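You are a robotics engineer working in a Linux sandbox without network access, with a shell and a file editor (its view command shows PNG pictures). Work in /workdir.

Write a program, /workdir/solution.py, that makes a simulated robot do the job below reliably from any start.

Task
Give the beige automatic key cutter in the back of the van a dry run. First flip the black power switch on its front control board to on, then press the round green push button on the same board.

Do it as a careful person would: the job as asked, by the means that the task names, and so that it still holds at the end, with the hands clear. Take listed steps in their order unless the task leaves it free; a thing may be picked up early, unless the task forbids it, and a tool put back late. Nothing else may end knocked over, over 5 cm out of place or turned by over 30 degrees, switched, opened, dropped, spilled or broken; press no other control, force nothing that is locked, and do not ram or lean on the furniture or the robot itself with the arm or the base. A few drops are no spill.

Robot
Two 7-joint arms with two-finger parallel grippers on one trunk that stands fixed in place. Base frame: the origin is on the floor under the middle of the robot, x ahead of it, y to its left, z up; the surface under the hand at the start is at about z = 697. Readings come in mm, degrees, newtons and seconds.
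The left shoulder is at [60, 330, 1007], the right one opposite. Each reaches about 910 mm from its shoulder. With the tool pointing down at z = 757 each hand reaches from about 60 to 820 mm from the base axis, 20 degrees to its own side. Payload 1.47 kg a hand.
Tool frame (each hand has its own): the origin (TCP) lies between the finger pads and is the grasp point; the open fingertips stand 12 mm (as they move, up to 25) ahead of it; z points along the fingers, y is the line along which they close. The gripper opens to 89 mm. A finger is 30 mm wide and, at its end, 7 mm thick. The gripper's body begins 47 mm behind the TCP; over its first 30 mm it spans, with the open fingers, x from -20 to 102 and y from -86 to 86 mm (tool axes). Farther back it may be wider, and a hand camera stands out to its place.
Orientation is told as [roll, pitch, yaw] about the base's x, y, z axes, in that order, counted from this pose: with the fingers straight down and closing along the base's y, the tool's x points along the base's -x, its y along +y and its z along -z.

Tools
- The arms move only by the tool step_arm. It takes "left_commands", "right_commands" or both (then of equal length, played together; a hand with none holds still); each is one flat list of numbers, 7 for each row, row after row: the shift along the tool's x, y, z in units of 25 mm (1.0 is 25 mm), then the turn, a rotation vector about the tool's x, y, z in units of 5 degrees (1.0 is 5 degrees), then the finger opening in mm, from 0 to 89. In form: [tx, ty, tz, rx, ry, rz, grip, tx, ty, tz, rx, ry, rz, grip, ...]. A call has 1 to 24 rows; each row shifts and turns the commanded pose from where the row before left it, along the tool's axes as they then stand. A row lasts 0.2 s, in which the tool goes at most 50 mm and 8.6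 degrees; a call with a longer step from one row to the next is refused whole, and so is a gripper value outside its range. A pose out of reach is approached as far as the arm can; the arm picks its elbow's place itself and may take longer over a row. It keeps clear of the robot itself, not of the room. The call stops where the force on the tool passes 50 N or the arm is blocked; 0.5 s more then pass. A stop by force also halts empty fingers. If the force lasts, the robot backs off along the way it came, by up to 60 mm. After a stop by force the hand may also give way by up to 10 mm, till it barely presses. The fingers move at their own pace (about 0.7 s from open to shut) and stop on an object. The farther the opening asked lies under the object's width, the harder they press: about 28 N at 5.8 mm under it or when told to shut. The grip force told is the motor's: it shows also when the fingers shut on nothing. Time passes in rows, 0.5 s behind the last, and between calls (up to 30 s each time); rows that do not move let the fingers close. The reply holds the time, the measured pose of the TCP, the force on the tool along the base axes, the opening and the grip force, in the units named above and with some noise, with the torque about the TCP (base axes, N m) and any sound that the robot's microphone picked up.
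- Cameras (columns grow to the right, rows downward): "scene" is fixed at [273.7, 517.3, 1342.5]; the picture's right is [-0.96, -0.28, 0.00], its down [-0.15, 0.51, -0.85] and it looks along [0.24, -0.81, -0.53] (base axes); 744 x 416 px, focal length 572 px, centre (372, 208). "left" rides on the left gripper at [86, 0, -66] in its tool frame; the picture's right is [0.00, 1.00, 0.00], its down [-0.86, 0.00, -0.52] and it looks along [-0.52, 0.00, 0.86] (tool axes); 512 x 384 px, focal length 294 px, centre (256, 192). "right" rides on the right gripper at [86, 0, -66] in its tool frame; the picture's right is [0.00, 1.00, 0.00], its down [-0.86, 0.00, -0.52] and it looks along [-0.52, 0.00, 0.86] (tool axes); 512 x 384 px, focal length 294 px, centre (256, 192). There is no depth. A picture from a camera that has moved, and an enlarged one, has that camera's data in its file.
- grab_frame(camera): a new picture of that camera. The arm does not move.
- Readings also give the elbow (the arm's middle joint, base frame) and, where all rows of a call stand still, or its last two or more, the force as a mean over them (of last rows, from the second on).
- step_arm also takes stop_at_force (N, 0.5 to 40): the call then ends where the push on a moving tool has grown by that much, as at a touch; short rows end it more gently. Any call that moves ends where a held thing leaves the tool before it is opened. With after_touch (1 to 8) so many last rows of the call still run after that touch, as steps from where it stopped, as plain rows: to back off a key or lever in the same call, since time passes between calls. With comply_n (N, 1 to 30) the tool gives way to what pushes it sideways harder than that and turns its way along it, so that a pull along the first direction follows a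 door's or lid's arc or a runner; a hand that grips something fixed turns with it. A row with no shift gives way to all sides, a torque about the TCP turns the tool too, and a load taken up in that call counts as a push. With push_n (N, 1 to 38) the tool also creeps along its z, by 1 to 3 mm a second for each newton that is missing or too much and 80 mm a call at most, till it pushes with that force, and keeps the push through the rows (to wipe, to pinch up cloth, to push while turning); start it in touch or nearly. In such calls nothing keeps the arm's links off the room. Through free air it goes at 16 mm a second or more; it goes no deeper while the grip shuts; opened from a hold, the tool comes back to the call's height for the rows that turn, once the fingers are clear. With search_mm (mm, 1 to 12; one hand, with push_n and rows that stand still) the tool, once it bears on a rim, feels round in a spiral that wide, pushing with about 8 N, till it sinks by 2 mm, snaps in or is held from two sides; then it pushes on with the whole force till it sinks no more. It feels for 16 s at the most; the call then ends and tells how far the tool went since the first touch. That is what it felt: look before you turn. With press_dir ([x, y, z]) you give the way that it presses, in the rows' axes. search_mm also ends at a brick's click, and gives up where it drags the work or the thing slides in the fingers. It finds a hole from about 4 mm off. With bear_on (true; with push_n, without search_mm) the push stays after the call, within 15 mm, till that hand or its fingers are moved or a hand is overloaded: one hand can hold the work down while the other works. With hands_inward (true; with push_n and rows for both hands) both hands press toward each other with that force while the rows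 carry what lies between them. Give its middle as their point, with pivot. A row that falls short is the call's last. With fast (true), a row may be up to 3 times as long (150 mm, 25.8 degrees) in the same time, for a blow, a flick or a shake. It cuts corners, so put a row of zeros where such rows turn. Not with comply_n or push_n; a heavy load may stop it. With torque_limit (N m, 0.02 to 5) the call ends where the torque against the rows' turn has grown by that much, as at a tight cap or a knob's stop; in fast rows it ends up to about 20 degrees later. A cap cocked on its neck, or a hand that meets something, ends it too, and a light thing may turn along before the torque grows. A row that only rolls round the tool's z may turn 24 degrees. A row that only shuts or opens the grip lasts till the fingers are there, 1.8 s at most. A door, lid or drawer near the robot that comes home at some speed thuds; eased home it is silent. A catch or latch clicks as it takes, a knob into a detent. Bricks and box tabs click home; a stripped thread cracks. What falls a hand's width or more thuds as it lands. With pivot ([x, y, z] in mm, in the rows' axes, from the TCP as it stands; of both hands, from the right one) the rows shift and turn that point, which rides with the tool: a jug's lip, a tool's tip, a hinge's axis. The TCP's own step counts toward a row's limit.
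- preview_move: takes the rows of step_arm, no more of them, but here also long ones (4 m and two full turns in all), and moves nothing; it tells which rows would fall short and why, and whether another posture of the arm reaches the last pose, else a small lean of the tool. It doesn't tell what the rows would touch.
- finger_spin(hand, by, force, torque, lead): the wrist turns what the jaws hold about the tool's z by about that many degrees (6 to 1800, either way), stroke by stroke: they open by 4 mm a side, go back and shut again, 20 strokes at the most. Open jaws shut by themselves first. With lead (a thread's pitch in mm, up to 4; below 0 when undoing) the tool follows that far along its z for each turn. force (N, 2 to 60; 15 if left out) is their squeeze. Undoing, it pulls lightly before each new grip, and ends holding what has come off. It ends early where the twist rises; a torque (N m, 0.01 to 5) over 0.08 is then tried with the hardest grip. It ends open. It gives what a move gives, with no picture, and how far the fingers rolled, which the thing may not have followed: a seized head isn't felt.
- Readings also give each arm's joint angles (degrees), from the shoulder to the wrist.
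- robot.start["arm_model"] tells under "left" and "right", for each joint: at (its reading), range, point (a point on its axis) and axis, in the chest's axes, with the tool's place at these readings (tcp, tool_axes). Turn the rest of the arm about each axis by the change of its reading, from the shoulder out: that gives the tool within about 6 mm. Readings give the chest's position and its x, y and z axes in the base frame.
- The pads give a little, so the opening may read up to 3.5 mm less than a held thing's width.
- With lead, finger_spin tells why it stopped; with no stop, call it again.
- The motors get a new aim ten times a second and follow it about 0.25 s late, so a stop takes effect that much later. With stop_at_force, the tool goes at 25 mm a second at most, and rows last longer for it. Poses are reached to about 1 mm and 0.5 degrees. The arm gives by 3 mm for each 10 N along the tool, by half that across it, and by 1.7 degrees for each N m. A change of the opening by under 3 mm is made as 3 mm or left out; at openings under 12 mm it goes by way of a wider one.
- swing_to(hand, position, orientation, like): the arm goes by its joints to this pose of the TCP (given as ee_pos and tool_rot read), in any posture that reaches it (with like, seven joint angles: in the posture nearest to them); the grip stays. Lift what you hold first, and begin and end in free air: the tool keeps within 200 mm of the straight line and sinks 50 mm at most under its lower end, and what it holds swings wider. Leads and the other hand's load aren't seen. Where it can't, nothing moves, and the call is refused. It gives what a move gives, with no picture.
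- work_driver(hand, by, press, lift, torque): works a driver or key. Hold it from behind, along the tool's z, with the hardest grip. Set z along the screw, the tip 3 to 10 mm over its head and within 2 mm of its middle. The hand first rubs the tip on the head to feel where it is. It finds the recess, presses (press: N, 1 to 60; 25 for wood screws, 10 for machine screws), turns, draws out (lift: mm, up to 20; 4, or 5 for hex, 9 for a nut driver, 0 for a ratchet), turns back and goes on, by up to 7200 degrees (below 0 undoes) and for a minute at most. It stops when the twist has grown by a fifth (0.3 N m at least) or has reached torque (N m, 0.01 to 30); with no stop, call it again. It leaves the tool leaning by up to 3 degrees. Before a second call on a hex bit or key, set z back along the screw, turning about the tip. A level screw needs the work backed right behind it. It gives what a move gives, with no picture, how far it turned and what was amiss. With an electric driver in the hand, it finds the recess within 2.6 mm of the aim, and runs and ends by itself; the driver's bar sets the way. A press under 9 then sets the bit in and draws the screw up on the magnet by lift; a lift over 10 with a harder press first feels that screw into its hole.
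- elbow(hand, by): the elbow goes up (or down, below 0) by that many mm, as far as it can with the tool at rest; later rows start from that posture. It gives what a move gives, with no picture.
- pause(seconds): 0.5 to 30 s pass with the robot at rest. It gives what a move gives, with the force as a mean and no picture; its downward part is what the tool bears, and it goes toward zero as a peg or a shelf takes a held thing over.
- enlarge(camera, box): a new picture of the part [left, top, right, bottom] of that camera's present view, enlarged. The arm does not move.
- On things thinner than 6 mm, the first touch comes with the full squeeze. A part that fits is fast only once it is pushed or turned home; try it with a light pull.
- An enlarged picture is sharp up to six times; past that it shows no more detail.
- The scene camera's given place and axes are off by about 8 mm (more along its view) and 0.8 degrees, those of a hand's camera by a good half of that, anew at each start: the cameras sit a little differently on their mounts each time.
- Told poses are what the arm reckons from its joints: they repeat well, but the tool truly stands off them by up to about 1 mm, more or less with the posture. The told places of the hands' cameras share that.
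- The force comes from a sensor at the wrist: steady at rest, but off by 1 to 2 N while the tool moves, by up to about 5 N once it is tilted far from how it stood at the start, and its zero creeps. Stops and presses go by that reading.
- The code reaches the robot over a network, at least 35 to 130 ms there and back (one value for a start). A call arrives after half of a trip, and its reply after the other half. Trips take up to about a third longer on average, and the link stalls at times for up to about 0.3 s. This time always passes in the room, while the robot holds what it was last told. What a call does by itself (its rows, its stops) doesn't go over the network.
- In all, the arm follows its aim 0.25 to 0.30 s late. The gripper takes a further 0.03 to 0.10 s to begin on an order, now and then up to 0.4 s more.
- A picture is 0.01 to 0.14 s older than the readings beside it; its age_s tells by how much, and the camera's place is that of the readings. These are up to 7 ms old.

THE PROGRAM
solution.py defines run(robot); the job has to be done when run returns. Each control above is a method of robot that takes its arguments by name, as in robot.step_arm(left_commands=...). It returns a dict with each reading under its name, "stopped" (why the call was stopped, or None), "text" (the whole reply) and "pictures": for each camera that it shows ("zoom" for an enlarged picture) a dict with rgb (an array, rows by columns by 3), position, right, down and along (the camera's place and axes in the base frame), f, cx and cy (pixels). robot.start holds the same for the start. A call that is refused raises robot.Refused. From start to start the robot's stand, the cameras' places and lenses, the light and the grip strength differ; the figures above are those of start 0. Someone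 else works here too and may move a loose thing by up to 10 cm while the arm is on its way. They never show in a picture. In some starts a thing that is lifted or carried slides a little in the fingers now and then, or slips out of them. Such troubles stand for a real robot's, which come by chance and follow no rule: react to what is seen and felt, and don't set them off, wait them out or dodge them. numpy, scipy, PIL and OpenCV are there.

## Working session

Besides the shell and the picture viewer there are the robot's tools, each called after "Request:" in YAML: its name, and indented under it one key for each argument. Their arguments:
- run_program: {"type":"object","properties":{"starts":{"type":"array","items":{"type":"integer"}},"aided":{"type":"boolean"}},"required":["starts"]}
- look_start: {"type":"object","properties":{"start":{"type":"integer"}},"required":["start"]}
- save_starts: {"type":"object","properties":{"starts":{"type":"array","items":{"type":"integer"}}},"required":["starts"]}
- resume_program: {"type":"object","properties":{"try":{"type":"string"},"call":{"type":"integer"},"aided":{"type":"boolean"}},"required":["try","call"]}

Start 0 reads:
clock: 0.0
left_ee_pos: [366.5, 137.3, 1080.1]
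left_tool_rot: [0.0, 0.0, 0.0]
left_ft_force: [0.0, 0.0, 0.0]
left_wrist_torque: [0.0, 0.0, 0.0]
left_width: 88.8
left_gripper_force: 0.0
left_joint angles: [61.3, -24.9, -22.9, 120.3, -9.5, 83.0, -138.5]
left_elbow: [40.1, 409.8, 1293.1]
right_ee_pos: [365.1, -140.3, 1087.3]
right_tool_rot: [0.0, 0.0, 0.0]
right_ft_force: [0.0, 0.0, 0.0]
right_wrist_torque: [0.0, 0.0, 0.0]
right_width: 88.8
right_gripper_force: 0.0
right_joint angles: [59.3, -25.0, -21.4, 119.5, -8.9, 84.1, -139.2]
right_elbow: [36.1, -407.9, 1293.0]
chest position: [0.1, -0.0, 1007.1]
chest axes: [[1.0, -0.0002, 0.0], [0.0002, 1.0, 0.0], [0.0, 0.0, 1.0]]
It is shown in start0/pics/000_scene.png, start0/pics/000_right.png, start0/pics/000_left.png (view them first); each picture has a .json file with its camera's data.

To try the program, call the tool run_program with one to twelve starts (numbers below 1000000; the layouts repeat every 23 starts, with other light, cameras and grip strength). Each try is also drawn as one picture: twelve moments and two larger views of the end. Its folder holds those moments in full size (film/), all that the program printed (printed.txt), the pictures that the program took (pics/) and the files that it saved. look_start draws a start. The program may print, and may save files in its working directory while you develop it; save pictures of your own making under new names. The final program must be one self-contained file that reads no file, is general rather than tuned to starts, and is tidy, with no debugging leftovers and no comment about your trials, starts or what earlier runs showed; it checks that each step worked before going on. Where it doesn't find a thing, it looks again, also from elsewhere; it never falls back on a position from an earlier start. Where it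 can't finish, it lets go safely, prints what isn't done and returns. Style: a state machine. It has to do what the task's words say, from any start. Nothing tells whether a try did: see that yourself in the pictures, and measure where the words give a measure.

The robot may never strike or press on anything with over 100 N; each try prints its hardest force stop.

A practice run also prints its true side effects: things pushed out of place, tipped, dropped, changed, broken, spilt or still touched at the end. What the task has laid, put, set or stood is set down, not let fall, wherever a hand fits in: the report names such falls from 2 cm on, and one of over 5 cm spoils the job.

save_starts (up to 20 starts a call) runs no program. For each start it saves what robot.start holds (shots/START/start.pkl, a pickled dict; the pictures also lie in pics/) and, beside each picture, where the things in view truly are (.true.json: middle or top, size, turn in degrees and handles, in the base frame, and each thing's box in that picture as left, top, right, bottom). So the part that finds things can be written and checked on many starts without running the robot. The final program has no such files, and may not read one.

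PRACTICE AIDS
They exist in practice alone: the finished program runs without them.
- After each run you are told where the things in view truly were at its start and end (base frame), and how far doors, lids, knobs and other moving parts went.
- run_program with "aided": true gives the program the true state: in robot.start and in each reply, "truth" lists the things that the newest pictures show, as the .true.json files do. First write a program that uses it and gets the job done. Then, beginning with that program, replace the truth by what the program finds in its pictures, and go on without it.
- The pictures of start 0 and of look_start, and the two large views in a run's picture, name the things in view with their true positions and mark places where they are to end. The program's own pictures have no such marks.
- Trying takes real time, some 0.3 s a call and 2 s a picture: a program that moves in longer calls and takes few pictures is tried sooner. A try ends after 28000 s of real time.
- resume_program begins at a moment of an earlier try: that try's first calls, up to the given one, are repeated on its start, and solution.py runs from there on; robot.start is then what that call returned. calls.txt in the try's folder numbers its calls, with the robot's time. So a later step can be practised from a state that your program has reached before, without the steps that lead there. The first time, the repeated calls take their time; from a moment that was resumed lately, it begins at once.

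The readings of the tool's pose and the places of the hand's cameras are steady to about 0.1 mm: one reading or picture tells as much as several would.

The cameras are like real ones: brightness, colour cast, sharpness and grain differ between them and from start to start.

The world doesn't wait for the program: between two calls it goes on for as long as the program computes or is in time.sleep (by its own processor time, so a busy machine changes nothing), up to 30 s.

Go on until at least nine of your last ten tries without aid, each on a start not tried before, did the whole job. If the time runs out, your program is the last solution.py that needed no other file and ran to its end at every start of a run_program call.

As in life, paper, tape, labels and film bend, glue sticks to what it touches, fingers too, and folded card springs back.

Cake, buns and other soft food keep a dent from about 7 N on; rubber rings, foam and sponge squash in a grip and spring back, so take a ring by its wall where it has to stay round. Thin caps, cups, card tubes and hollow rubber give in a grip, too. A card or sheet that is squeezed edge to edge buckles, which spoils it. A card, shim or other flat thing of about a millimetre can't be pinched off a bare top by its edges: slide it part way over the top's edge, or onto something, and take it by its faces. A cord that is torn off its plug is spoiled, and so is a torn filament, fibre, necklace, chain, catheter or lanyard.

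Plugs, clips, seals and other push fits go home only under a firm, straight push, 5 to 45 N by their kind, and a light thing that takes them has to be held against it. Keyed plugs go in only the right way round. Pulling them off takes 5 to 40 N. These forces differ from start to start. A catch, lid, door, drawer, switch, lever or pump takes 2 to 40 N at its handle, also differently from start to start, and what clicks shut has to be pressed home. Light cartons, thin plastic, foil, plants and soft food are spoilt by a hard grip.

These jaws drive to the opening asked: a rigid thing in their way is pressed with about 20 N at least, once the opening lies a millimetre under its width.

```bash
cd /workdir; ls -laR . | head -50; cat start0/pics/*.json
```

```text
.:
total 16
drwxr-xr-x  4 agent agent 4096 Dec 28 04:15 .
drwxr-xr-x 22 root  root  4096 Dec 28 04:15 ..
drwxr-xr-x  2 agent agent 4096 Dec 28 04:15 pics
drwxr-xr-x  3 agent agent 4096 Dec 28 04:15 start0

./pics:
total 8
drwxr-xr-x 2 agent agent 4096 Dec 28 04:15 .
drwxr-xr-x 4 agent agent 4096 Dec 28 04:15 ..

./start0:
total 12
drwxr-xr-x 3 agent agent 4096 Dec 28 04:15 .
drwxr-xr-x 4 agent agent 4096 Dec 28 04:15 ..
drwxr-xr-x 2 agent agent 4096 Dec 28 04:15 pics

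./start0/pics:
total 1188
drwxr-xr-x 2 agent agent   4096 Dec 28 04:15 .
drwxr-xr-x 3 agent agent   4096 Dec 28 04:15 ..
-rw-r--r-- 1 agent agent    191 Jan  1  1970 000_left.json
-rw-r--r-- 1 agent agent 339259 Jan  1  1970 000_left.png
-rw-r--r-- 1 agent agent    194 Jan  1  1970 000_right.json
-rw-r--r-- 1 agent agent 363411 Jan  1  1970 000_right.png
-rw-r--r-- 1 agent agent    196 Jan  1  1970 000_scene.json
-rw-r--r-- 1 agent agent 490857 Jan  1  1970 000_scene.png
{"position": [279.0, 138.2, 1146.4], "right": [0.0009, 1.0, 0.0013], "down": [0.856, -0.0014, 0.5171], "along": [0.5171, 0.0006, -0.856], "f": 294.5, "cx": 256.0, "cy": 192.0, "age_s": 0.119}{"position": [278.5, -140.9, 1153.4], "right": [0.0007, 1.0, 0.0014], "down": [0.8556, -0.0012, 0.5176], "along": [0.5176, 0.0009, -0.8556], "f": 294.5, "cx": 256.0, "cy": 192.0, "age_s": 0.123}{"position": [273.7, 517.3, 1342.5], "right": [-0.9603, -0.2788, 0.0], "down": [-0.1489, 0.5127, -0.8455], "along": [0.2357, -0.812, -0.5339], "f": 571.5, "cx": 372.0, "cy": 208.0, "age_s": 0.093}
```

View /workdir/start0/pics/000_scene.png

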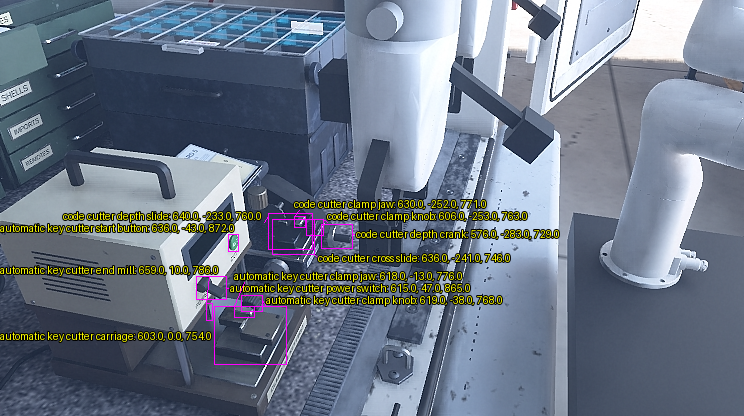

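View /workdir/start0/pics/000_right.png

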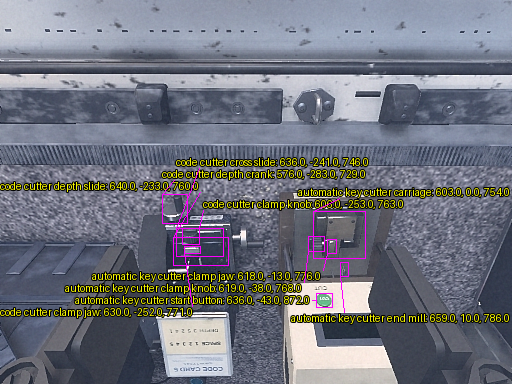

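View /workdir/start0/pics/000_left.png

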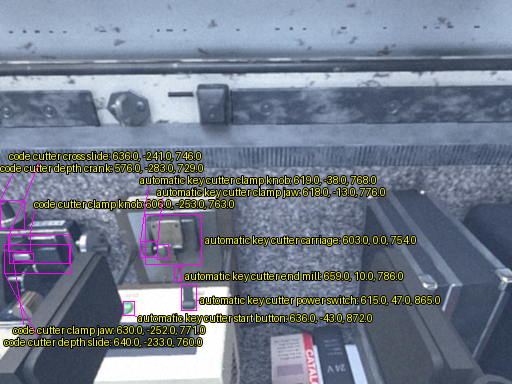

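Request:
save_starts:
  starts: [0,1,2,3,4,5,6,7,8,9,10,11]

```text
shots/0: start.pkl, pics/000_scene.true.json, pics/000_right.true.json, pics/000_left.true.json
shots/1: start.pkl, pics/000_scene.true.json, pics/000_right.true.json, pics/000_left.true.json
shots/2: start.pkl, pics/000_scene.true.json, pics/000_right.true.json, pics/000_left.true.json
shots/3: start.pkl, pics/000_scene.true.json, pics/000_right.true.json, pics/000_left.true.json
shots/4: start.pkl, pics/000_scene.true.json, pics/000_right.true.json, pics/000_left.true.json
shots/5: start.pkl, pics/000_scene.true.json, pics/000_right.true.json, pics/000_left.true.json
shots/6: start.pkl, pics/000_scene.true.json, pics/000_right.true.json, pics/000_left.true.json
shots/7: start.pkl, pics/000_scene.true.json, pics/000_right.true.json, pics/000_left.true.json
shots/8: start.pkl, pics/000_scene.true.json, pics/000_right.true.json, pics/000_left.true.json
shots/9: start.pkl, pics/000_scene.true.json, pics/000_right.true.json, pics/000_left.true.json
shots/10: start.pkl, pics/000_scene.true.json, pics/000_right.true.json, pics/000_left.true.json
shots/11: start.pkl, pics/000_scene.true.json, pics/000_right.true.json, pics/000_left.true.json
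```

```bash
cd /workdir; ls shots/0 shots/0/pics; cat shots/0/pics/000_scene.true.json; echo; python3 -c "
import pickle
d=pickle.load(open('shots/0/start.pkl','rb'))
for k,v in d.items():
    if k=='pictures':
        for c,p in v.items(): print(c,{a:(b if a!='rgb' else b.shape) for a,b in p.items()})
    else: print(k,repr(v))
"; nproc; free -g; python3 -c "import cv2,scipy,numpy;print(cv2.__version__,scipy.__version__,numpy.__version__)"; pip list 2>/dev/null
```

```text
shots/0:
pics
start.pkl

shots/0/pics:
000_left.json
000_left.png
000_left.true.json
000_right.json
000_right.png
000_right.true.json
000_scene.json
000_scene.png
000_scene.true.json
{"time_s": 0.0, "things": [{"name": "automatic key cutter power switch", "centre": [615.0, 47.0, 865.0], "handles": [[610.0, 47.0, 863.0]], "moves": "turns", "axis": [-0.03, 1.0, 0.0], "pivot": [629.0, 47.0, 872.0], "now": -0.0, "shut_open": [0.0, 50.0], "box": [196, 276, 226, 299]}, {"name": "automatic key cutter start button", "centre": [636.0, -43.0, 872.0], "handles": [[633.0, -43.0, 872.0]], "moves": "slides", "axis": [1.0, 0.03, 0.0], "now": -0.0, "shut_open": [0.0, 2.0], "box": [228, 234, 238, 251]}, {"name": "code cutter clamp knob", "centre": [606.0, -253.0, 763.0], "handles": [[605.0, -253.0, 763.0]], "moves": "turns", "axis": [1.0, 0.03, 0.0], "pivot": [616.0, -253.0, 763.0], "now": 0.0, "shut_open": [0.0, 180.0], "box": [306, 219, 323, 235]}, {"name": "automatic key cutter clamp jaw", "centre": [618.0, -13.0, 776.0], "moves": "slides", "axis": [-0.03, 1.0, 0.0], "now": 0.0, "shut_open": [0.0, 6.0], "box": [234, 306, 254, 317]}, {"name": "automatic key cutter clamp knob", "centre": [619.0, -38.0, 768.0], "handles": [[619.0, -39.0, 768.0]], "moves": "turns", "axis": [-0.03, 1.0, 0.0], "pivot": [619.0, -28.0, 768.0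], "now": 0.0, "shut_open": [0.0, 180.0], "box": [241, 295, 262, 311]}, {"name": "automatic key cutter carriage", "centre": [603.0, 0.0, 754.0], "moves": "slides", "axis": [1.0, 0.03, 0.0], "now": 0.0, "shut_open": [0.0, 50.0], "box": [214, 306, 286, 364]}, {"name": "code cutter clamp jaw", "centre": [630.0, -252.0, 771.0], "moves": "slides", "axis": [1.0, 0.03, 0.0], "now": 0.0, "shut_open": [0.0, 6.0], "box": [294, 216, 305, 227]}, {"name": "automatic key cutter end mill", "centre": [659.0, 10.0, 786.0], "moves": "turns", "axis": [0.0, 0.0, 1.0], "pivot": [659.0, 10.0, 790.0], "now": -0.0, "shut_open": [0.0, 360.0], "box": [206, 303, 212, 320]}, {"name": "code cutter depth slide", "centre": [640.0, -233.0, 760.0], "moves": "slides", "axis": [1.0, 0.03, 0.0], "now": 0.0, "shut_open": [0.0, 12.0], "box": [268, 213, 312, 249]}, {"name": "code cutter depth crank", "centre": [576.0, -283.0, 729.0], "handles": [[556.0, -274.0, 734.0]], "moves": "turns", "axis": [-1.0, -0.03, 0.0], "pivot": [603.0, -285.0, 728.0], "now": 0.0, "shut_open": [0.0, 360.0], "box": [321, 224, 352, 248]}, {"name": "code cutter cross slide", "centre": [636.0, -241.0, 746.0], "moves": "slides", "axis": [0.03, -1.0, 0.0], "now": 0.0, "shut_open": [0.0, 17.0], "box": [272, 219, 314, 254]}]}
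stopped None
text 'clock: 0.0\nleft_ee_pos: [366.5, 137.3, 1080.1]\nleft_tool_rot: [0.0, 0.0, 0.0]\nleft_ft_force: [0.0, 0.0, 0.0]\nleft_wrist_torque: [0.0, 0.0, 0.0]\nleft_width: 88.8\nleft_gripper_force: 0.0\nleft_joint angles: [61.3, -24.9, -22.9, 120.3, -9.5, 83.0, -138.5]\nleft_elbow: [40.1, 409.8, 1293.1]\nright_ee_pos: [365.1, -140.3, 1087.3]\nright_tool_rot: [0.0, 0.0, 0.0]\nright_ft_force: [0.0, 0.0, 0.0]\nright_wrist_torque: [0.0, 0.0, 0.0]\nright_width: 88.8\nright_gripper_force: 0.0\nright_joint angles: [59.3, -25.0, -21.4, 119.5, -8.9, 84.1, -139.2]\nright_elbow: [36.1, -407.9, 1293.0]\nchest position: [0.1, -0.0, 1007.1]\nchest axes: [[1.0, -0.0002, 0.0], [0.0002, 1.0, 0.0], [0.0, 0.0, 1.0]]'
clock 0.0
left_ee_pos [366.5, 137.3, 1080.1]
left_tool_rot [0.0, 0.0, 0.0]
left_ft_force [0.0, 0.0, 0.0]
left_wrist_torque [0.0, 0.0, 0.0]
left_width 88.8
left_gripper_force 0.0
left_joint angles [61.3, -24.9, -22.9, 120.3, -9.5, 83.0, -138.5]
left_elbow [40.1, 409.8, 1293.1]
right_ee_pos [365.1, -140.3, 1087.3]
right_tool_rot [0.0, 0.0, 0.0]
right_ft_force [0.0, 0.0, 0.0]
right_wrist_torque [0.0, 0.0, 0.0]
right_width 88.8
right_gripper_force 0.0
right_joint angles [59.3, -25.0, -21.4, 119.5, -8.9, 84.1, -139.2]
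right_elbow [36.1, -407.9, 1293.0]
chest position [0.1, -0.0, 1007.1]
chest axes [[1.0, -0.0002, 0.0], [0.0002, 1.0, 0.0], [0.0, 0.0, 1.0]]
scene {'position': array([ 273.7,  517.3, 1342.5]), 'right': array([-0.9603, -0.2788,  0.    ]), 'down': array([-0.1489,  0.5127, -0.8455]), 'along': array([ 0.2357, -0.812 , -0.5339]), 'f': 571.5, 'cx': 372.0, 'cy': 208.0, 'age_s': 0.093, 'rgb': (416, 744, 3)}
right {'position': array([ 278.5, -140.9, 1153.4]), 'right': array([7.0e-04, 1.0e+00, 1.4e-03]), 'down': array([ 0.8556, -0.0012,  0.5176]), 'along': array([ 0.5176,  0.0009, -0.8556]), 'f': 294.5, 'cx': 256.0, 'cy': 192.0, 'age_s': 0.123, 'rgb': (384, 512, 3)}
left {'position': array([ 279. ,  138.2, 1146.4]), 'right': array([9.0e-04, 1.0e+00, 1.3e-03]), 'down': array([ 0.856 , -0.0014,  0.5171]), 'along': array([ 5.171e-01,  6.000e-04, -8.560e-01]), 'f': 294.5, 'cx': 256.0, 'cy': 192.0, 'age_s': 0.119, 'rgb': (384, 512, 3)}
arm_model {'left': {'at': [61.28, -24.91, -22.89, 120.3, -9.49, 82.99, -138.52], 'range': [[-175.0, 175.0], [-116.0, 118.0], [-175.0, 175.0], [-3.0, 181.0], [-175.0, 175.0], [-95.0, 178.0], [-175.0, 175.0]], 'point': [[60.0, 330.0, 0.0], [60.0, 330.0, 0.0], [0.7, 438.2, 265.8], [39.7, 409.6, 286.1], [309.7, 187.7, 320.0], [309.7, 187.7, 320.0], [366.6, 137.3, 222.9]], 'axis': [[0.0, 0.0, -1.0], [0.877, 0.4805, 0.0], [0.2023, -0.3693, -0.907], [0.6385, 0.752, -0.1638], [-0.7432, 0.6577, 0.1226], [0.6627, 0.7489, -0.0001], [0.0005, -0.0003, 1.0]], 'slides': [False, False, False, False, False, False, False], 'tcp': [366.6, 137.4, 73.1], 'tool_axes': [[-1.0, 0.0005, 0.0005], [0.0005, 1.0, 0.0003], [-0.0005, 0.0003, -1.0]]}, 'right': {'at': [59.34, -25.03, -21.36, 119.47, -8.89, 84.08, -139.24], 'range': [[-175.0, 175.0], [-116.0, 118.0], [-175.0, 175.0], [-3.0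, 181.0], [-175.0, 175.0], [-95.0, 178.0], [-175.0, 175.0]], 'point': [[60.0, -330.0, 0.0], [60.0, -330.0, 0.0], [-3.2, -436.6, 265.5], [35.8, -408.3, 286.2], [307.7, -189.8, 327.1], [307.7, -189.8, 327.1], [365.3, -140.2, 230.2]], 'axis': [[0.0, 0.0, 1.0], [-0.8603, 0.5099, 0.0], [-0.2157, -0.364, 0.9061], [-0.6329, 0.7588, 0.1541], [0.7535, 0.6494, -0.1027], [-0.6528, 0.7576, 0.0004], [0.0, 0.0005, -1.0]], 'slides': [False, False, False, False, False, False, False], 'tcp': [365.3, -140.1, 80.4], 'tool_axes': [[-1.0, 0.0002, 0.0], [0.0002, 1.0, 0.0005], [0.0, 0.0005, -1.0]]}}
2
               total        used        free      shared  buff/cache   available
Mem:               3           0           3           0           0           3
Swap:              0           0           0
4.12.0 1.16.1 2.3.5
```

Request:
save_starts:
  starts: [12,13,14,15,16,17,18,19,20,21,22]

```text
shots/12: start.pkl, pics/000_scene.true.json, pics/000_right.true.json, pics/000_left.true.json
shots/13: start.pkl, pics/000_scene.true.json, pics/000_right.true.json, pics/000_left.true.json
shots/14: start.pkl, pics/000_scene.true.json, pics/000_right.true.json, pics/000_left.true.json
shots/15: start.pkl, pics/000_scene.true.json, pics/000_right.true.json, pics/000_left.true.json
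shots/16: start.pkl, pics/000_scene.true.json, pics/000_right.true.json, pics/000_left.true.json
shots/17: start.pkl, pics/000_scene.true.json, pics/000_right.true.json, pics/000_left.true.json
shots/18: start.pkl, pics/000_scene.true.json, pics/000_right.true.json, pics/000_left.true.json
shots/19: start.pkl, pics/000_scene.true.json, pics/000_right.true.json, pics/000_left.true.json
shots/20: start.pkl, pics/000_scene.true.json, pics/000_right.true.json, pics/000_left.true.json
shots/21: start.pkl, pics/000_scene.true.json, pics/000_right.true.json, pics/000_left.true.json
shots/22: start.pkl, pics/000_scene.true.json, pics/000_right.true.json, pics/000_left.true.json
```

```bash
cd /workdir; cat > tools_a.py <<'E'
import pickle,json,sys,numpy as np
from PIL import Image
for s in range(23):
    d=pickle.load(open(f'shots/{s}/start.pkl','rb'))
    th={}
    for c in ('scene','left','right'):
        for t in json.load(open(f'shots/{s}/pics/000_{c}.true.json'))['things']:
            th.setdefault(t['name'],t).setdefault('cams',[]).append(c)
    sw=th.get('automatic key cutter power switch',{}); b=th.get('automatic key cutter start button',{})
    print(s,d['left_ee_pos'],d['right_ee_pos'],d['left_tool_rot'],'SW',sw.get('pivot'),sw.get('handles'),sw.get('axis'),sw.get('now'),sw.get('shut_open'),sw.get('cams'),'B',b.get('handles'),b.get('axis'),b.get('cams'), len(th))
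E
python3 tools_a.py
```

```text
0 [366.5, 137.3, 1080.1] [365.1, -140.3, 1087.3] [0.0, 0.0, 0.0] SW [629.0, 47.0, 872.0] [[610.0, 47.0, 863.0]] [-0.03, 1.0, 0.0] -0.0 [0.0, 50.0] ['scene', 'left', 'right'] B [[633.0, -43.0, 872.0]] [1.0, 0.03, 0.0] ['scene', 'left', 'right'] 11
1 [434.3, 159.7, 1017.3] [445.3, -125.1, 1027.8] [0.1, 0.1, 0.0] SW [579.0, 47.0, 872.0] [[560.0, 47.0, 863.0]] [-0.03, 1.0, 0.0] -0.0 [0.0, 50.0] ['scene', 'left', 'right'] B [[583.0, -43.0, 872.0]] [1.0, 0.03, 0.0] ['scene', 'left', 'right'] 16
2 [377.5, 104.3, 1097.1] [413.8, -207.7, 1067.6] [0.0, 0.0, 0.0] SW [579.0, -3.0, 872.0] [[560.0, -3.0, 863.0]] [-0.03, 1.0, 0.0] -0.0 [0.0, 50.0] ['scene', 'left', 'right'] B [[583.0, -93.0, 872.0]] [1.0, 0.03, 0.0] ['scene', 'left', 'right'] 16
3 [417.7, 199.1, 1071.1] [427.6, -177.4, 1017.6] [0.0, 0.0, 0.0] SW [629.0, 47.0, 872.0] [[610.0, 47.0, 863.0]] [-0.03, 1.0, 0.0] -0.0 [0.0, 50.0] ['scene', 'left', 'right'] B [[633.0, -43.0, 872.0]] [1.0, 0.03, 0.0] ['scene', 'left', 'right'] 16
4 [361.9, 149.4, 1097.3] [439.5, -144.3, 1053.3] [0.0, 0.0, 0.0] SW [579.0, 47.0, 872.0] [[560.0, 47.0, 863.0]] [-0.03, 1.0, 0.0] -0.0 [0.0, 50.0] ['scene', 'left', 'right'] B [[583.0, -43.0, 872.0]] [1.0, 0.03, 0.0] ['scene', 'left', 'right'] 15
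5 [448.2, 115.0, 1052.2] [445.8, -247.6, 1100.6] [0.0, 0.1, 0.0] SW [579.0, -3.0, 872.0] [[560.0, -3.0, 863.0]] [-0.03, 1.0, 0.0] -0.0 [0.0, 50.0] ['scene', 'left', 'right'] B [[583.0, -93.0, 872.0]] [1.0, 0.03, 0.0] ['scene', 'left', 'right'] 16
6 [414.4, 205.7, 1084.2] [358.0, -160.1, 1087.3] [0.0, 0.0, 0.0] SW [629.0, 47.0, 872.0] [[610.0, 47.0, 863.0]] [-0.03, 1.0, 0.0] -0.0 [0.0, 50.0] ['scene', 'left', 'right'] B [[633.0, -43.0, 872.0]] [1.0, 0.03, 0.0] ['scene', 'left', 'right'] 12
7 [364.7, 142.1, 1088.0] [442.6, -135.5, 1020.6] [0.0, 0.0, 0.0] SW [579.0, 47.0, 872.0] [[560.0, 47.0, 863.0]] [-0.03, 1.0, 0.0] -0.0 [0.0, 50.0] ['scene', 'left', 'right'] B [[583.0, -43.0, 872.0]] [1.0, 0.03, 0.0] ['scene', 'left', 'right'] 15
8 [440.9, 140.5, 1021.9] [418.0, -198.7, 1033.9] [0.0, 0.0, 0.0] SW [579.0, -3.0, 872.0] [[560.0, -3.0, 863.0]] [-0.03, 1.0, 0.0] -0.0 [0.0, 50.0] ['scene', 'left', 'right'] B [[583.0, -93.0, 872.0]] [1.0, 0.03, 0.0] ['scene', 'left', 'right'] 16
9 [401.5, 230.5, 1081.0] [481.0, -230.4, 1002.6] [0.0, 0.0, 0.0] SW [629.0, 47.0, 872.0] [[610.0, 47.0, 863.0]] [-0.03, 1.0, 0.0] -0.0 [0.0, 50.0] ['scene', 'left', 'right'] B [[633.0, -43.0, 872.0]] [1.0, 0.03, 0.0] ['scene', 'left', 'right'] 16
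10 [558.1, 314.6, 1018.3] [424.2, -184.9, 1084.5] [0.0, 0.0, 0.1] SW [579.0, 47.0, 872.0] [[560.0, 47.0, 863.0]] [-0.03, 1.0, 0.0] -0.0 [0.0, 50.0] ['scene', 'left', 'right'] B [[583.0, -43.0, 872.0]] [1.0, 0.03, 0.0] ['scene', 'left', 'right'] 16
11 [433.3, 162.4, 1067.1] [419.5, -196.3, 1018.6] [0.1, 0.1, 0.0] SW [579.0, -3.0, 872.0] [[560.0, -3.0, 863.0]] [-0.03, 1.0, 0.0] -0.0 [0.0, 50.0] ['scene', 'left', 'right'] B [[583.0, -93.0, 872.0]] [1.0, 0.03, 0.0] ['scene', 'left', 'right'] 16
12 [345.1, 184.8, 1112.0] [444.8, -128.6, 1032.4] [0.0, 0.0, 0.0] SW [629.0, 47.0, 872.0] [[610.0, 47.0, 863.0]] [-0.03, 1.0, 0.0] -0.0 [0.0, 50.0] ['scene', 'left', 'right'] B [[633.0, -43.0, 872.0]] [1.0, 0.03, 0.0] ['scene', 'left', 'right'] 16
13 [426.8, 179.4, 1017.2] [432.1, -165.3, 1009.0] [0.1, 0.0, 0.0] SW [579.0, 47.0, 872.0] [[560.0, 47.0, 863.0]] [-0.03, 1.0, 0.0] -0.0 [0.0, 50.0] ['scene', 'left', 'right'] B [[583.0, -43.0, 872.0]] [1.0, 0.03, 0.0] ['scene', 'left', 'right'] 16
14 [424.0, 185.8, 1066.7] [360.4, -152.9, 1084.1] [0.0, 0.0, 0.0] SW [579.0, -3.0, 872.0] [[560.0, -3.0, 863.0]] [-0.03, 1.0, 0.0] -0.0 [0.0, 50.0] ['scene', 'left', 'right'] B [[583.0, -93.0, 872.0]] [1.0, 0.03, 0.0] ['scene', 'left', 'right'] 15
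15 [367.5, 135.6, 1104.8] [418.5, -197.4, 1077.0] [0.0, 0.0, 0.0] SW [579.0, 47.0, 872.0] [[560.0, 47.0, 863.0]] [-0.03, 1.0, 0.0] -0.0 [0.0, 50.0] ['scene', 'left', 'right'] B [[583.0, -43.0, 872.0]] [1.0, 0.03, 0.0] ['scene', 'left', 'right'] 16
16 [443.2, 133.3, 1029.6] [419.1, -257.9, 1066.6] [0.0, 0.0, 0.0] SW [579.0, -3.0, 872.0] [[560.0, -3.0, 863.0]] [-0.03, 1.0, 0.0] -0.0 [0.0, 50.0] ['scene', 'left', 'right'] B [[583.0, -93.0, 872.0]] [1.0, 0.03, 0.0] ['scene', 'left', 'right'] 16
17 [431.4, 166.9, 1039.7] [422.7, -188.7, 1082.1] [0.0, 0.0, -0.1] SW [579.0, 47.0, 872.0] [[560.0, 47.0, 863.0]] [-0.03, 1.0, 0.0] -0.0 [0.0, 50.0] ['scene', 'left', 'right'] B [[583.0, -43.0, 872.0]] [1.0, 0.03, 0.0] ['scene', 'left', 'right'] 16
18 [433.1, 163.4, 1008.7] [421.9, -190.4, 1039.1] [0.0, 0.0, 0.0] SW [579.0, -3.0, 872.0] [[560.0, -3.0, 863.0]] [-0.03, 1.0, 0.0] -0.0 [0.0, 50.0] ['scene', 'left', 'right'] B [[583.0, -93.0, 872.0]] [1.0, 0.03, 0.0] ['scene', 'left', 'right'] 16
19 [447.8, 117.8, 1056.7] [415.3, -266.1, 1055.4] [0.0, 0.0, 0.0] SW [579.0, -3.0, 872.0] [[560.0, -3.0, 863.0]] [-0.03, 1.0, 0.0] -0.0 [0.0, 50.0] ['scene', 'left', 'right'] B [[583.0, -93.0, 872.0]] [1.0, 0.03, 0.0] ['scene', 'left', 'right'] 16
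20 [433.1, 163.4, 1050.1] [357.7, -159.5, 1108.1] [0.0, 0.1, -0.1] SW [579.0, -3.0, 872.0] [[560.0, -3.0, 863.0]] [-0.03, 1.0, 0.0] -0.0 [0.0, 50.0] ['scene', 'left', 'right'] B [[583.0, -93.0, 872.0]] [1.0, 0.03, 0.0] ['scene', 'left', 'right'] 14
21 [425.1, 183.2, 1077.6] [420.9, -193.0, 1046.6] [0.0, 0.0, 0.0] SW [579.0, -3.0, 872.0] [[560.0, -3.0, 863.0]] [-0.03, 1.0, 0.0] -0.0 [0.0, 50.0] ['scene', 'left', 'right'] B [[583.0, -93.0, 872.0]] [1.0, 0.03, 0.0] ['scene', 'left', 'right'] 16
22 [441.8, 137.7, 1065.5] [415.9, -261.1, 1020.3] [0.0, 0.0, 0.0] SW [579.0, -3.0, 872.0] [[560.0, -3.0, 863.0]] [-0.03, 1.0, 0.0] -0.0 [0.0, 50.0] ['scene', 'left', 'right'] B [[583.0, -93.0, 872.0]] [1.0, 0.03, 0.0] ['scene', 'left', 'right'] 16
```

```bash
cd /workdir; mkdir -p dev; cat > dev/mont.py <<'E'
import pickle,sys,numpy as np
from PIL import Image
ss=[int(a) for a in sys.argv[2:]]
rows=[]
for s in ss:
    d=pickle.load(open(f'shots/{s}/start.pkl','rb'))['pictures']
    im=np.zeros((416,744+1024,3),np.uint8)
    im[:,:744]=d['scene']['rgb'];im[:384,744:744+512]=d['left']['rgb'];im[:384,1256:]=d['right']['rgb']
    rows.append(im)
Image.fromarray(np.vstack(rows)).save(sys.argv[1])
E
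python3 dev/mont.py dev/m1.png 0 1 2; python3 dev/mont.py dev/m2.png 5 9 10; mv tools_a.py dev/
```

```text
(no output)
```

View /workdir/dev/m1.png

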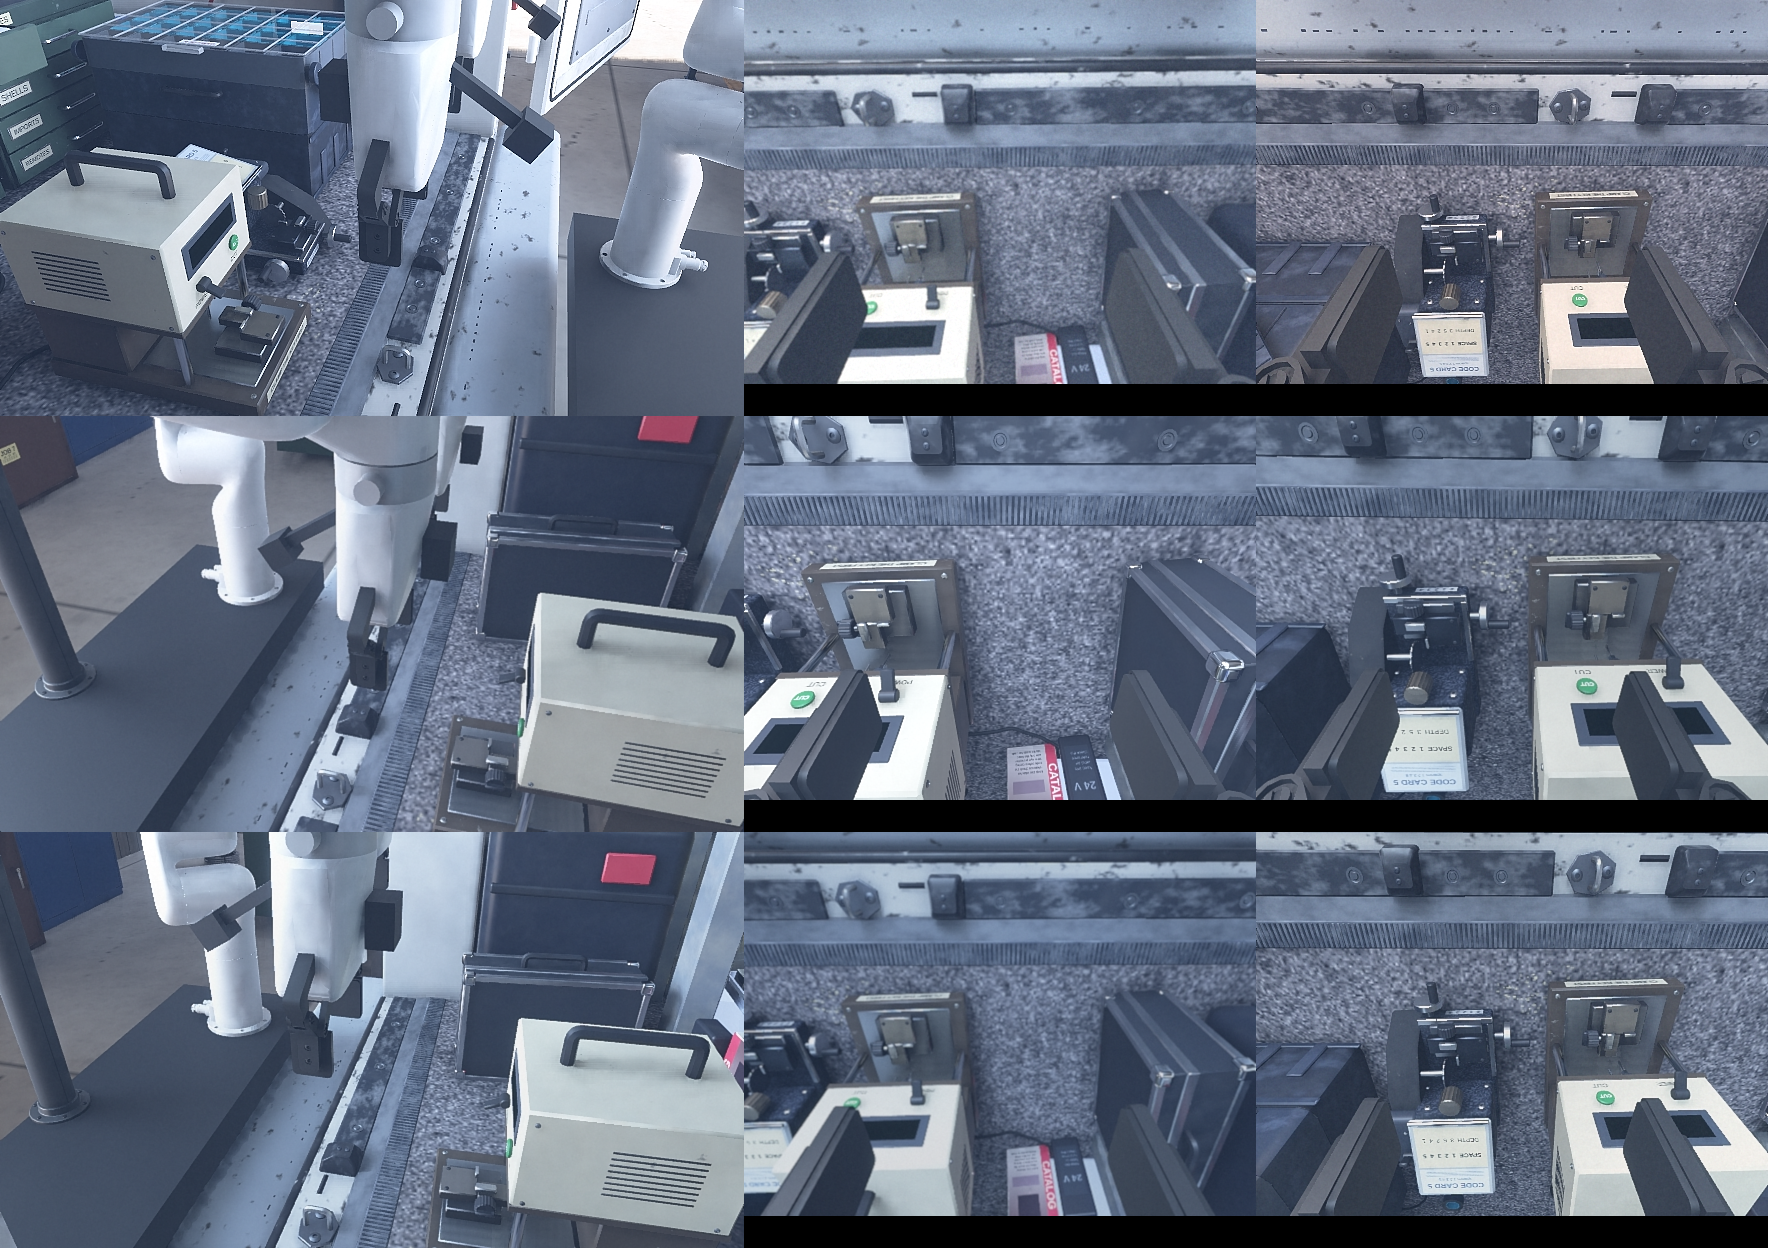

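View /workdir/dev/m2.png

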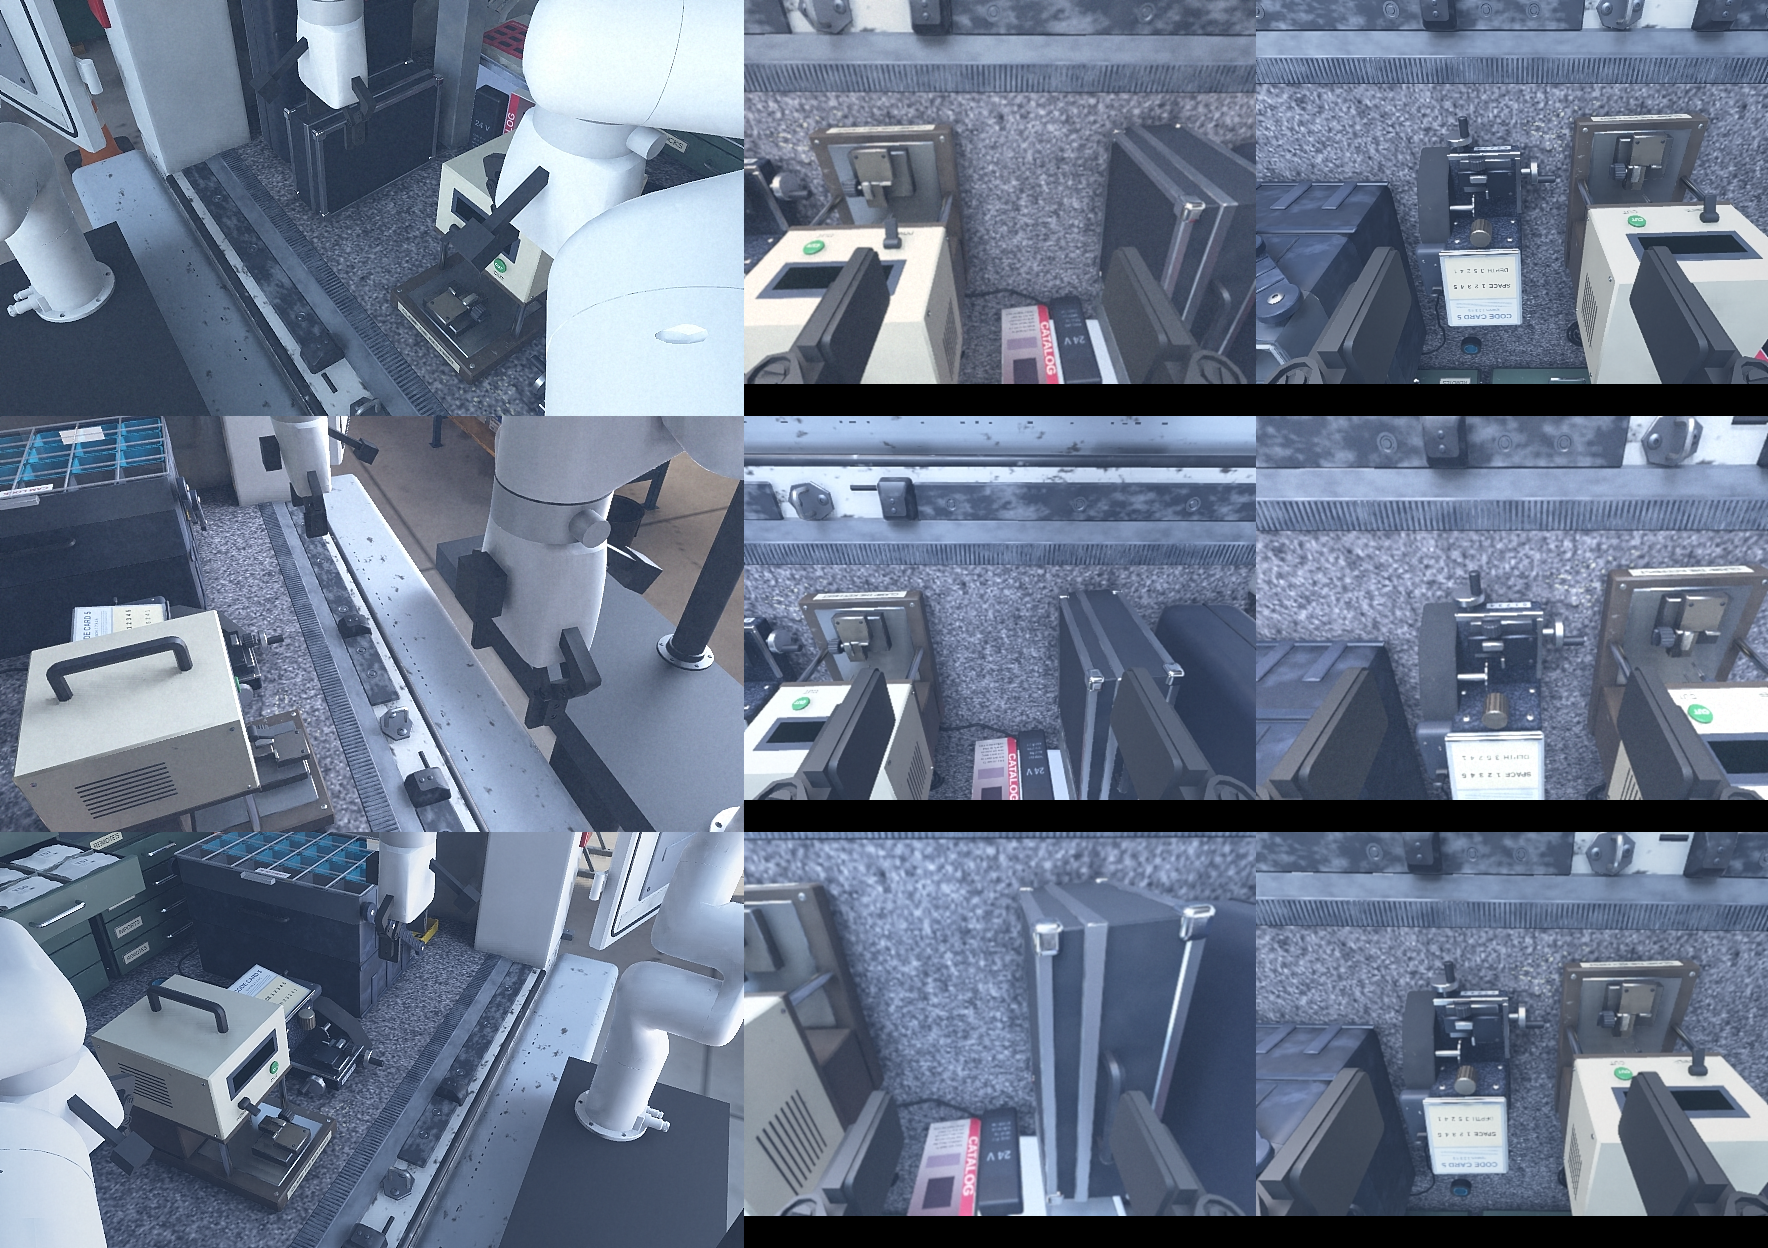

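```bash
cd /workdir; cat > dev/lib.py <<'E'
import numpy as np, pickle
from scipy.spatial.transform import Rotation as Rot
R0=np.diag([-1.,1.,-1.])
def rpy(r): return Rot.from_euler('xyz',r,degrees=True).as_matrix()@R0
def pose(rep,h): return np.array(rep[h+'_ee_pos'],float), rpy(rep[h+'_tool_rot'])
def rows(p0,Ra,p1,Rb,grip,mm=30,deg=7,n=None):
    rv=Rot.from_matrix(Ra.T@Rb).as_rotvec()
    n=n or max(1,int(np.ceil(max(np.linalg.norm(p1-p0)/mm,np.degrees(np.linalg.norm(rv))/deg))))
    out=[];R=Ra
    for i in range(n):
        out+=list(R.T@(p1-p0)/n/25)+list(np.degrees(rv)/n/5)+[grip]
        R=R@Rot.from_rotvec(rv/n).as_matrix()
    return [float(v) for v in out]
class B:
    def __init__(s,robot): s.r=robot; s.last=robot.start; s.k=0
    def go(s,h,p,r,grip=0,mm=30,deg=7,**kw):
        p0,Ra=pose(s.last,h)
        c=rows(p0,Ra,np.array(p,float),rpy(r),grip,mm,deg)
        s.last=s.r.step_arm(**{h+'_commands':c},**kw)
        l=s.last
        print('go',h,np.round(p,1),r,'->',l[h+'_ee_pos'],l[h+'_tool_rot'],'F',l[h+'_ft_force'],'J',l[h+'_joint angles'],'el',l[h+'_elbow'],l['stopped'],list(l['pictures']) if 'pictures' in l else None)
        return l
E
cat dev/lib.py > solution.py; cat >> solution.py <<'E'
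def run(robot):
    b=B(robot)
    T={t['name']:t for t in robot.start['truth']} if isinstance(robot.start['truth'],list) else robot.start['truth']
    sw=np.array(T['automatic key cutter power switch']['pivot']); bt=np.array(T['automatic key cutter start button']['handles'][0])
    b.go('right',[350,-330,1100],[0,0,0],89)
    b.go('left',[400,60,1020],[0,-30,0],89)
    print(b.last['text'])
    robot.grab_frame(camera='left')
    b.go('left',[440,0,960],[0,-55,0],0)
    robot.grab_frame(camera='left')
    b.go('left',[sw[0]-90,0,920],[0,-55,0],89)
    r=robot.grab_frame(camera='left');print(r['text'])
    r=robot.enlarge(camera='left',box=[130,80,390,275]);print(r['text'], {k:(v if k!='rgb' else v.shape) for k,v in r['pictures']['zoom'].items()})
    b.go('left',[sw[0]-70,0,880],[0,-65,0],0)
    robot.grab_frame(camera='left')
    robot.enlarge(camera='left',box=[130,150,390,345])
    robot.grab_frame(camera='scene')
    robot.enlarge(camera='scene',box=[170,190,370,340])
E
```

```text
(no output)
```

Request:
run_program:
  starts: [0]
  aided: true

```text
start 0: the program ran to its end; ended at 8 s after 13 calls; force stops 0; side effects: none; picture: runs/003_start0/film.png
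truly, at the start (base frame, mm): automatic key cutter power switch middle [615.0, 47.0, 865.0], turned to -0.0 degrees (shut 0.0, open 50.0); automatic key cutter start button middle [636.0, -43.0, 872.0], slid to -0.0 (shut 0.0, open 2.0); code cutter clamp knob middle [606.0, -253.0, 763.0], turned to 0.0 degrees (shut 0.0, open 180.0); automatic key cutter clamp jaw middle [618.0, -13.0, 776.0], slid to 0.0 (shut 0.0, open 6.0); automatic key cutter clamp knob middle [619.0, -38.0, 768.0], turned to 0.0 degrees (shut 0.0, open 180.0); automatic key cutter carriage middle [603.0, 0.0, 754.0], slid to 0.0 (shut 0.0, open 50.0); code cutter clamp jaw middle [630.0, -252.0, 771.0], slid to 0.0 (shut 0.0, open 6.0); automatic key cutter end mill middle [659.0, 10.0, 786.0], turned to -0.0 degrees (shut 0.0, open 360.0); code cutter depth slide middle [640.0, -233.0, 760.0], slid to 0.0 (shut 0.0, open 12.0); code cutter depth crank middle [576.0, -283.0, 729.0], turned to 0.0 degrees (shut 0.0, open 360.0); code cutter cross slide middle [636.0, -241.0, 746.0], slid to 0.0 (shut 0.0, open 17.0)
truly, at the end (base frame, mm): automatic key cutter power switch middle [615.0, 47.0, 865.0], turned to -0.0 degrees (shut 0.0, open 50.0); automatic key cutter start button middle [636.0, -43.0, 872.0], slid to -0.0 (shut 0.0, open 2.0); automatic key cutter clamp jaw middle [618.0, -13.0, 776.0], slid to 0.0 (shut 0.0, open 6.0); automatic key cutter clamp knob middle [619.0, -38.0, 768.0], turned to 0.0 degrees (shut 0.0, open 180.0); automatic key cutter carriage middle [603.0, 0.0, 754.0], slid to 0.0 (shut 0.0, open 50.0); automatic key cutter end mill middle [659.0, 10.0, 786.0], turned to -0.0 degrees (shut 0.0, open 360.0); automatic key cutter middle [705.0, 5.0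, 856.0], turned -88.0 degrees; code cutter space crank middle [642.0, -159.0, 729.0], turned to 0.0 degrees (shut 0.0, open 1440.0); code cutter depth slide middle [640.0, -233.0, 760.0], slid to 0.0 (shut 0.0, open 12.0); code cutter clamp knob middle [606.0, -253.0, 763.0], turned to 0.0 degrees (shut 0.0, open 180.0); code cutter clamp jaw middle [630.0, -252.0, 771.0], slid to 0.0 (shut 0.0, open 6.0); code cutter cross slide middle [636.0, -241.0, 746.0], slid to 0.0 (shut 0.0, open 17.0); code cutter milling wheel middle [686.0, -261.0, 768.0], turned to 0.0 degrees (shut 0.0, open 360.0); code cutter depth crank middle [576.0, -283.0, 729.0], turned to 0.0 degrees (shut 0.0, open 360.0); code cutter middle [734.0, -269.0, 783.0], turned -88.0 degrees; code cutter motor switch middle [809.0, -327.0, 840.0], turned to -0.0 degrees (shut 0.0, open 50.0)
truly, parts that move: automatic key cutter power switch turns from 0 (shut) to 50 (open) degrees: -0 at the start, -0 to -0 on the way, -0 at the end; automatic key cutter start button slides from 0 (shut) to 2 (open) mm: -0 at the start, -0 to -0 on the way, -0 at the end; code cutter clamp knob turns from 0 (shut) to 180 (open) degrees: 0 at the start, 0 to 0 on the way, 0 at the end; automatic key cutter clamp jaw slides from 0 (shut) to 6 (open) mm: 0 at the start, 0 to 0 on the way, 0 at the end; automatic key cutter clamp knob turns from 0 (shut) to 180 (open) degrees: 0 at the start, 0 to 0 on the way, 0 at the end; automatic key cutter carriage slides from 0 (shut) to 50 (open) mm: 0 at the start, 0 to 0 on the way, 0 at the end; code cutter clamp jaw slides from 0 (shut) to 6 (open) mm: 0 at the start, 0 to 0 on the way, 0 at the end; automatic key cutter end mill turns from 0 (shut) to 360 (open) degrees: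 -0 at the start, -0 to -0 on the way, -0 at the end
go right [ 350 -330 1100] [0, 0, 0] -> [349.4, -329.4, 1099.1] [0.2, 0.0, 0.0] F [0.0, 0.2, 0.0] J [48.9, -45.0, -30.0, 126.0, -20.6, 94.5, -155.1] el [-35.0, -478.9, 1246.0] None []
go left [ 400   60 1020] [0, -30, 0] -> [399.7, 59.9, 1020.3] [-0.1, -30.0, -0.1] F [-0.1, 0.3, 0.5] J [56.7, -23.3, -8.6, 138.5, -34.5, 48.7, -112.4] el [29.0, 391.0, 1297.1] None []
clock: 3.6
left_ee_pos: [399.7, 59.9, 1020.3]
left_tool_rot: [-0.1, -30.0, -0.1]
left_ft_force: [-0.1, 0.3, 0.5]
left_wrist_torque: [-0.02, 0.0, -0.03]
left_width: 88.8
left_gripper_force: 0.0
left_joint angles: [56.7, -23.3, -8.6, 138.5, -34.5, 48.7, -112.4]
left_elbow: [29.0, 391.0, 1297.1]
right_ee_pos: [349.7, -329.6, 1100.1]
right_tool_rot: [0.0, 0.0, 0.0]
right_ft_force: [-0.4, -0.1, -0.1]
right_wrist_torque: [0.01, -0.05, 0.0]
right_width: 88.8
right_gripper_force: 0.0
right_joint angles: [48.9, -44.8, -29.9, 125.8, -20.6, 94.6, -155.0]
right_elbow: [-34.9, -479.0, 1246.9]
left joints allow a turn about the tool's z of: [70.0, -350.0]
chest position: [0.1, 0.1, 1007.1]
chest axes: [[1.0, 0.0, 0.0], [0.0, 1.0, -0.0001], [0.0, 0.0001, 1.0]]
go left [440   0 960] [0, -55, 0] -> [440.9, 0.1, 959.4] [-0.1, -54.8, 0.2] F [0.7, 0.5, 0.4] J [48.0, -5.6, 4.7, 138.0, -81.7, 40.7, -63.3] el [73.2, 309.9, 1304.0] None []
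go left [539.   0. 920.] [0, -55, 0] -> [538.5, -0.1, 920.5] [0.3, -54.9, -0.2] F [-0.3, 0.4, 0.7] J [41.7, 10.6, -0.1, 125.1, -93.5, 33.1, -58.8] el [139.1, 260.0, 1284.9] None []
taken
1.97 times; it has an f, cx and cy of its own {'position': array([4.333e+02, 8.000e-01, 8.875e+02]), 'right': array([-0.0017,  1.    ,  0.0044]), 'down': array([ 0.0688, -0.0043,  0.9976]), 'along': array([ 0.9976,  0.002 , -0.0688]), 'f': 579.9, 'cx': 248.1, 'cy': 220.6, 'age_s': 0.088, 'rgb': (384, 512, 3)}
go left [559.   0. 880.] [0, -65, 0] -> [558.9, 0.5, 880.0] [-0.2, -65.2, -0.1] F [0.0, 0.2, 0.8] J [43.6, 19.1, -0.5, 124.1, -114.4, 42.6, -36.8] el [165.9, 229.9, 1267.2] None []
```

```bash
cd /workdir; ls -R runs/003_start0; cat runs/003_start0/calls.txt
```

```text
runs/003_start0:
calls.txt
film
film.png
pics
printed.txt
solution.py

runs/003_start0/film:
00_0s.png
01_0s.png
02_5s.png
03_5s.png
04_5s.png
05_5s.png
06_8s.png
07_8s.png
08_8s.png
09_8s.png
10_8s.png
11_8s.png

runs/003_start0/pics:
000_left.json
000_left.png
000_right.json
000_right.png
000_scene.json
000_scene.png
003_left.json
003_left.png
006_left.json
006_left.png
008_left.json
008_left.png
009_zoom.json
009_zoom.png
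011_left.json
011_left.png
012_zoom.json
012_zoom.png
013_scene.json
013_scene.png
014_zoom.json
014_zoom.png
1 2.0 s step_arm
2 3.6 s step_arm
3 3.6 s grab_frame
4 5.0 s step_arm
5 5.1 s grab_frame
6 6.5 s step_arm
7 6.5 s grab_frame
8 6.6 s enlarge
9 7.7 s step_arm
10 7.8 s grab_frame
11 7.9 s enlarge
12 7.9 s grab_frame
13 8.0 s enlarge
```

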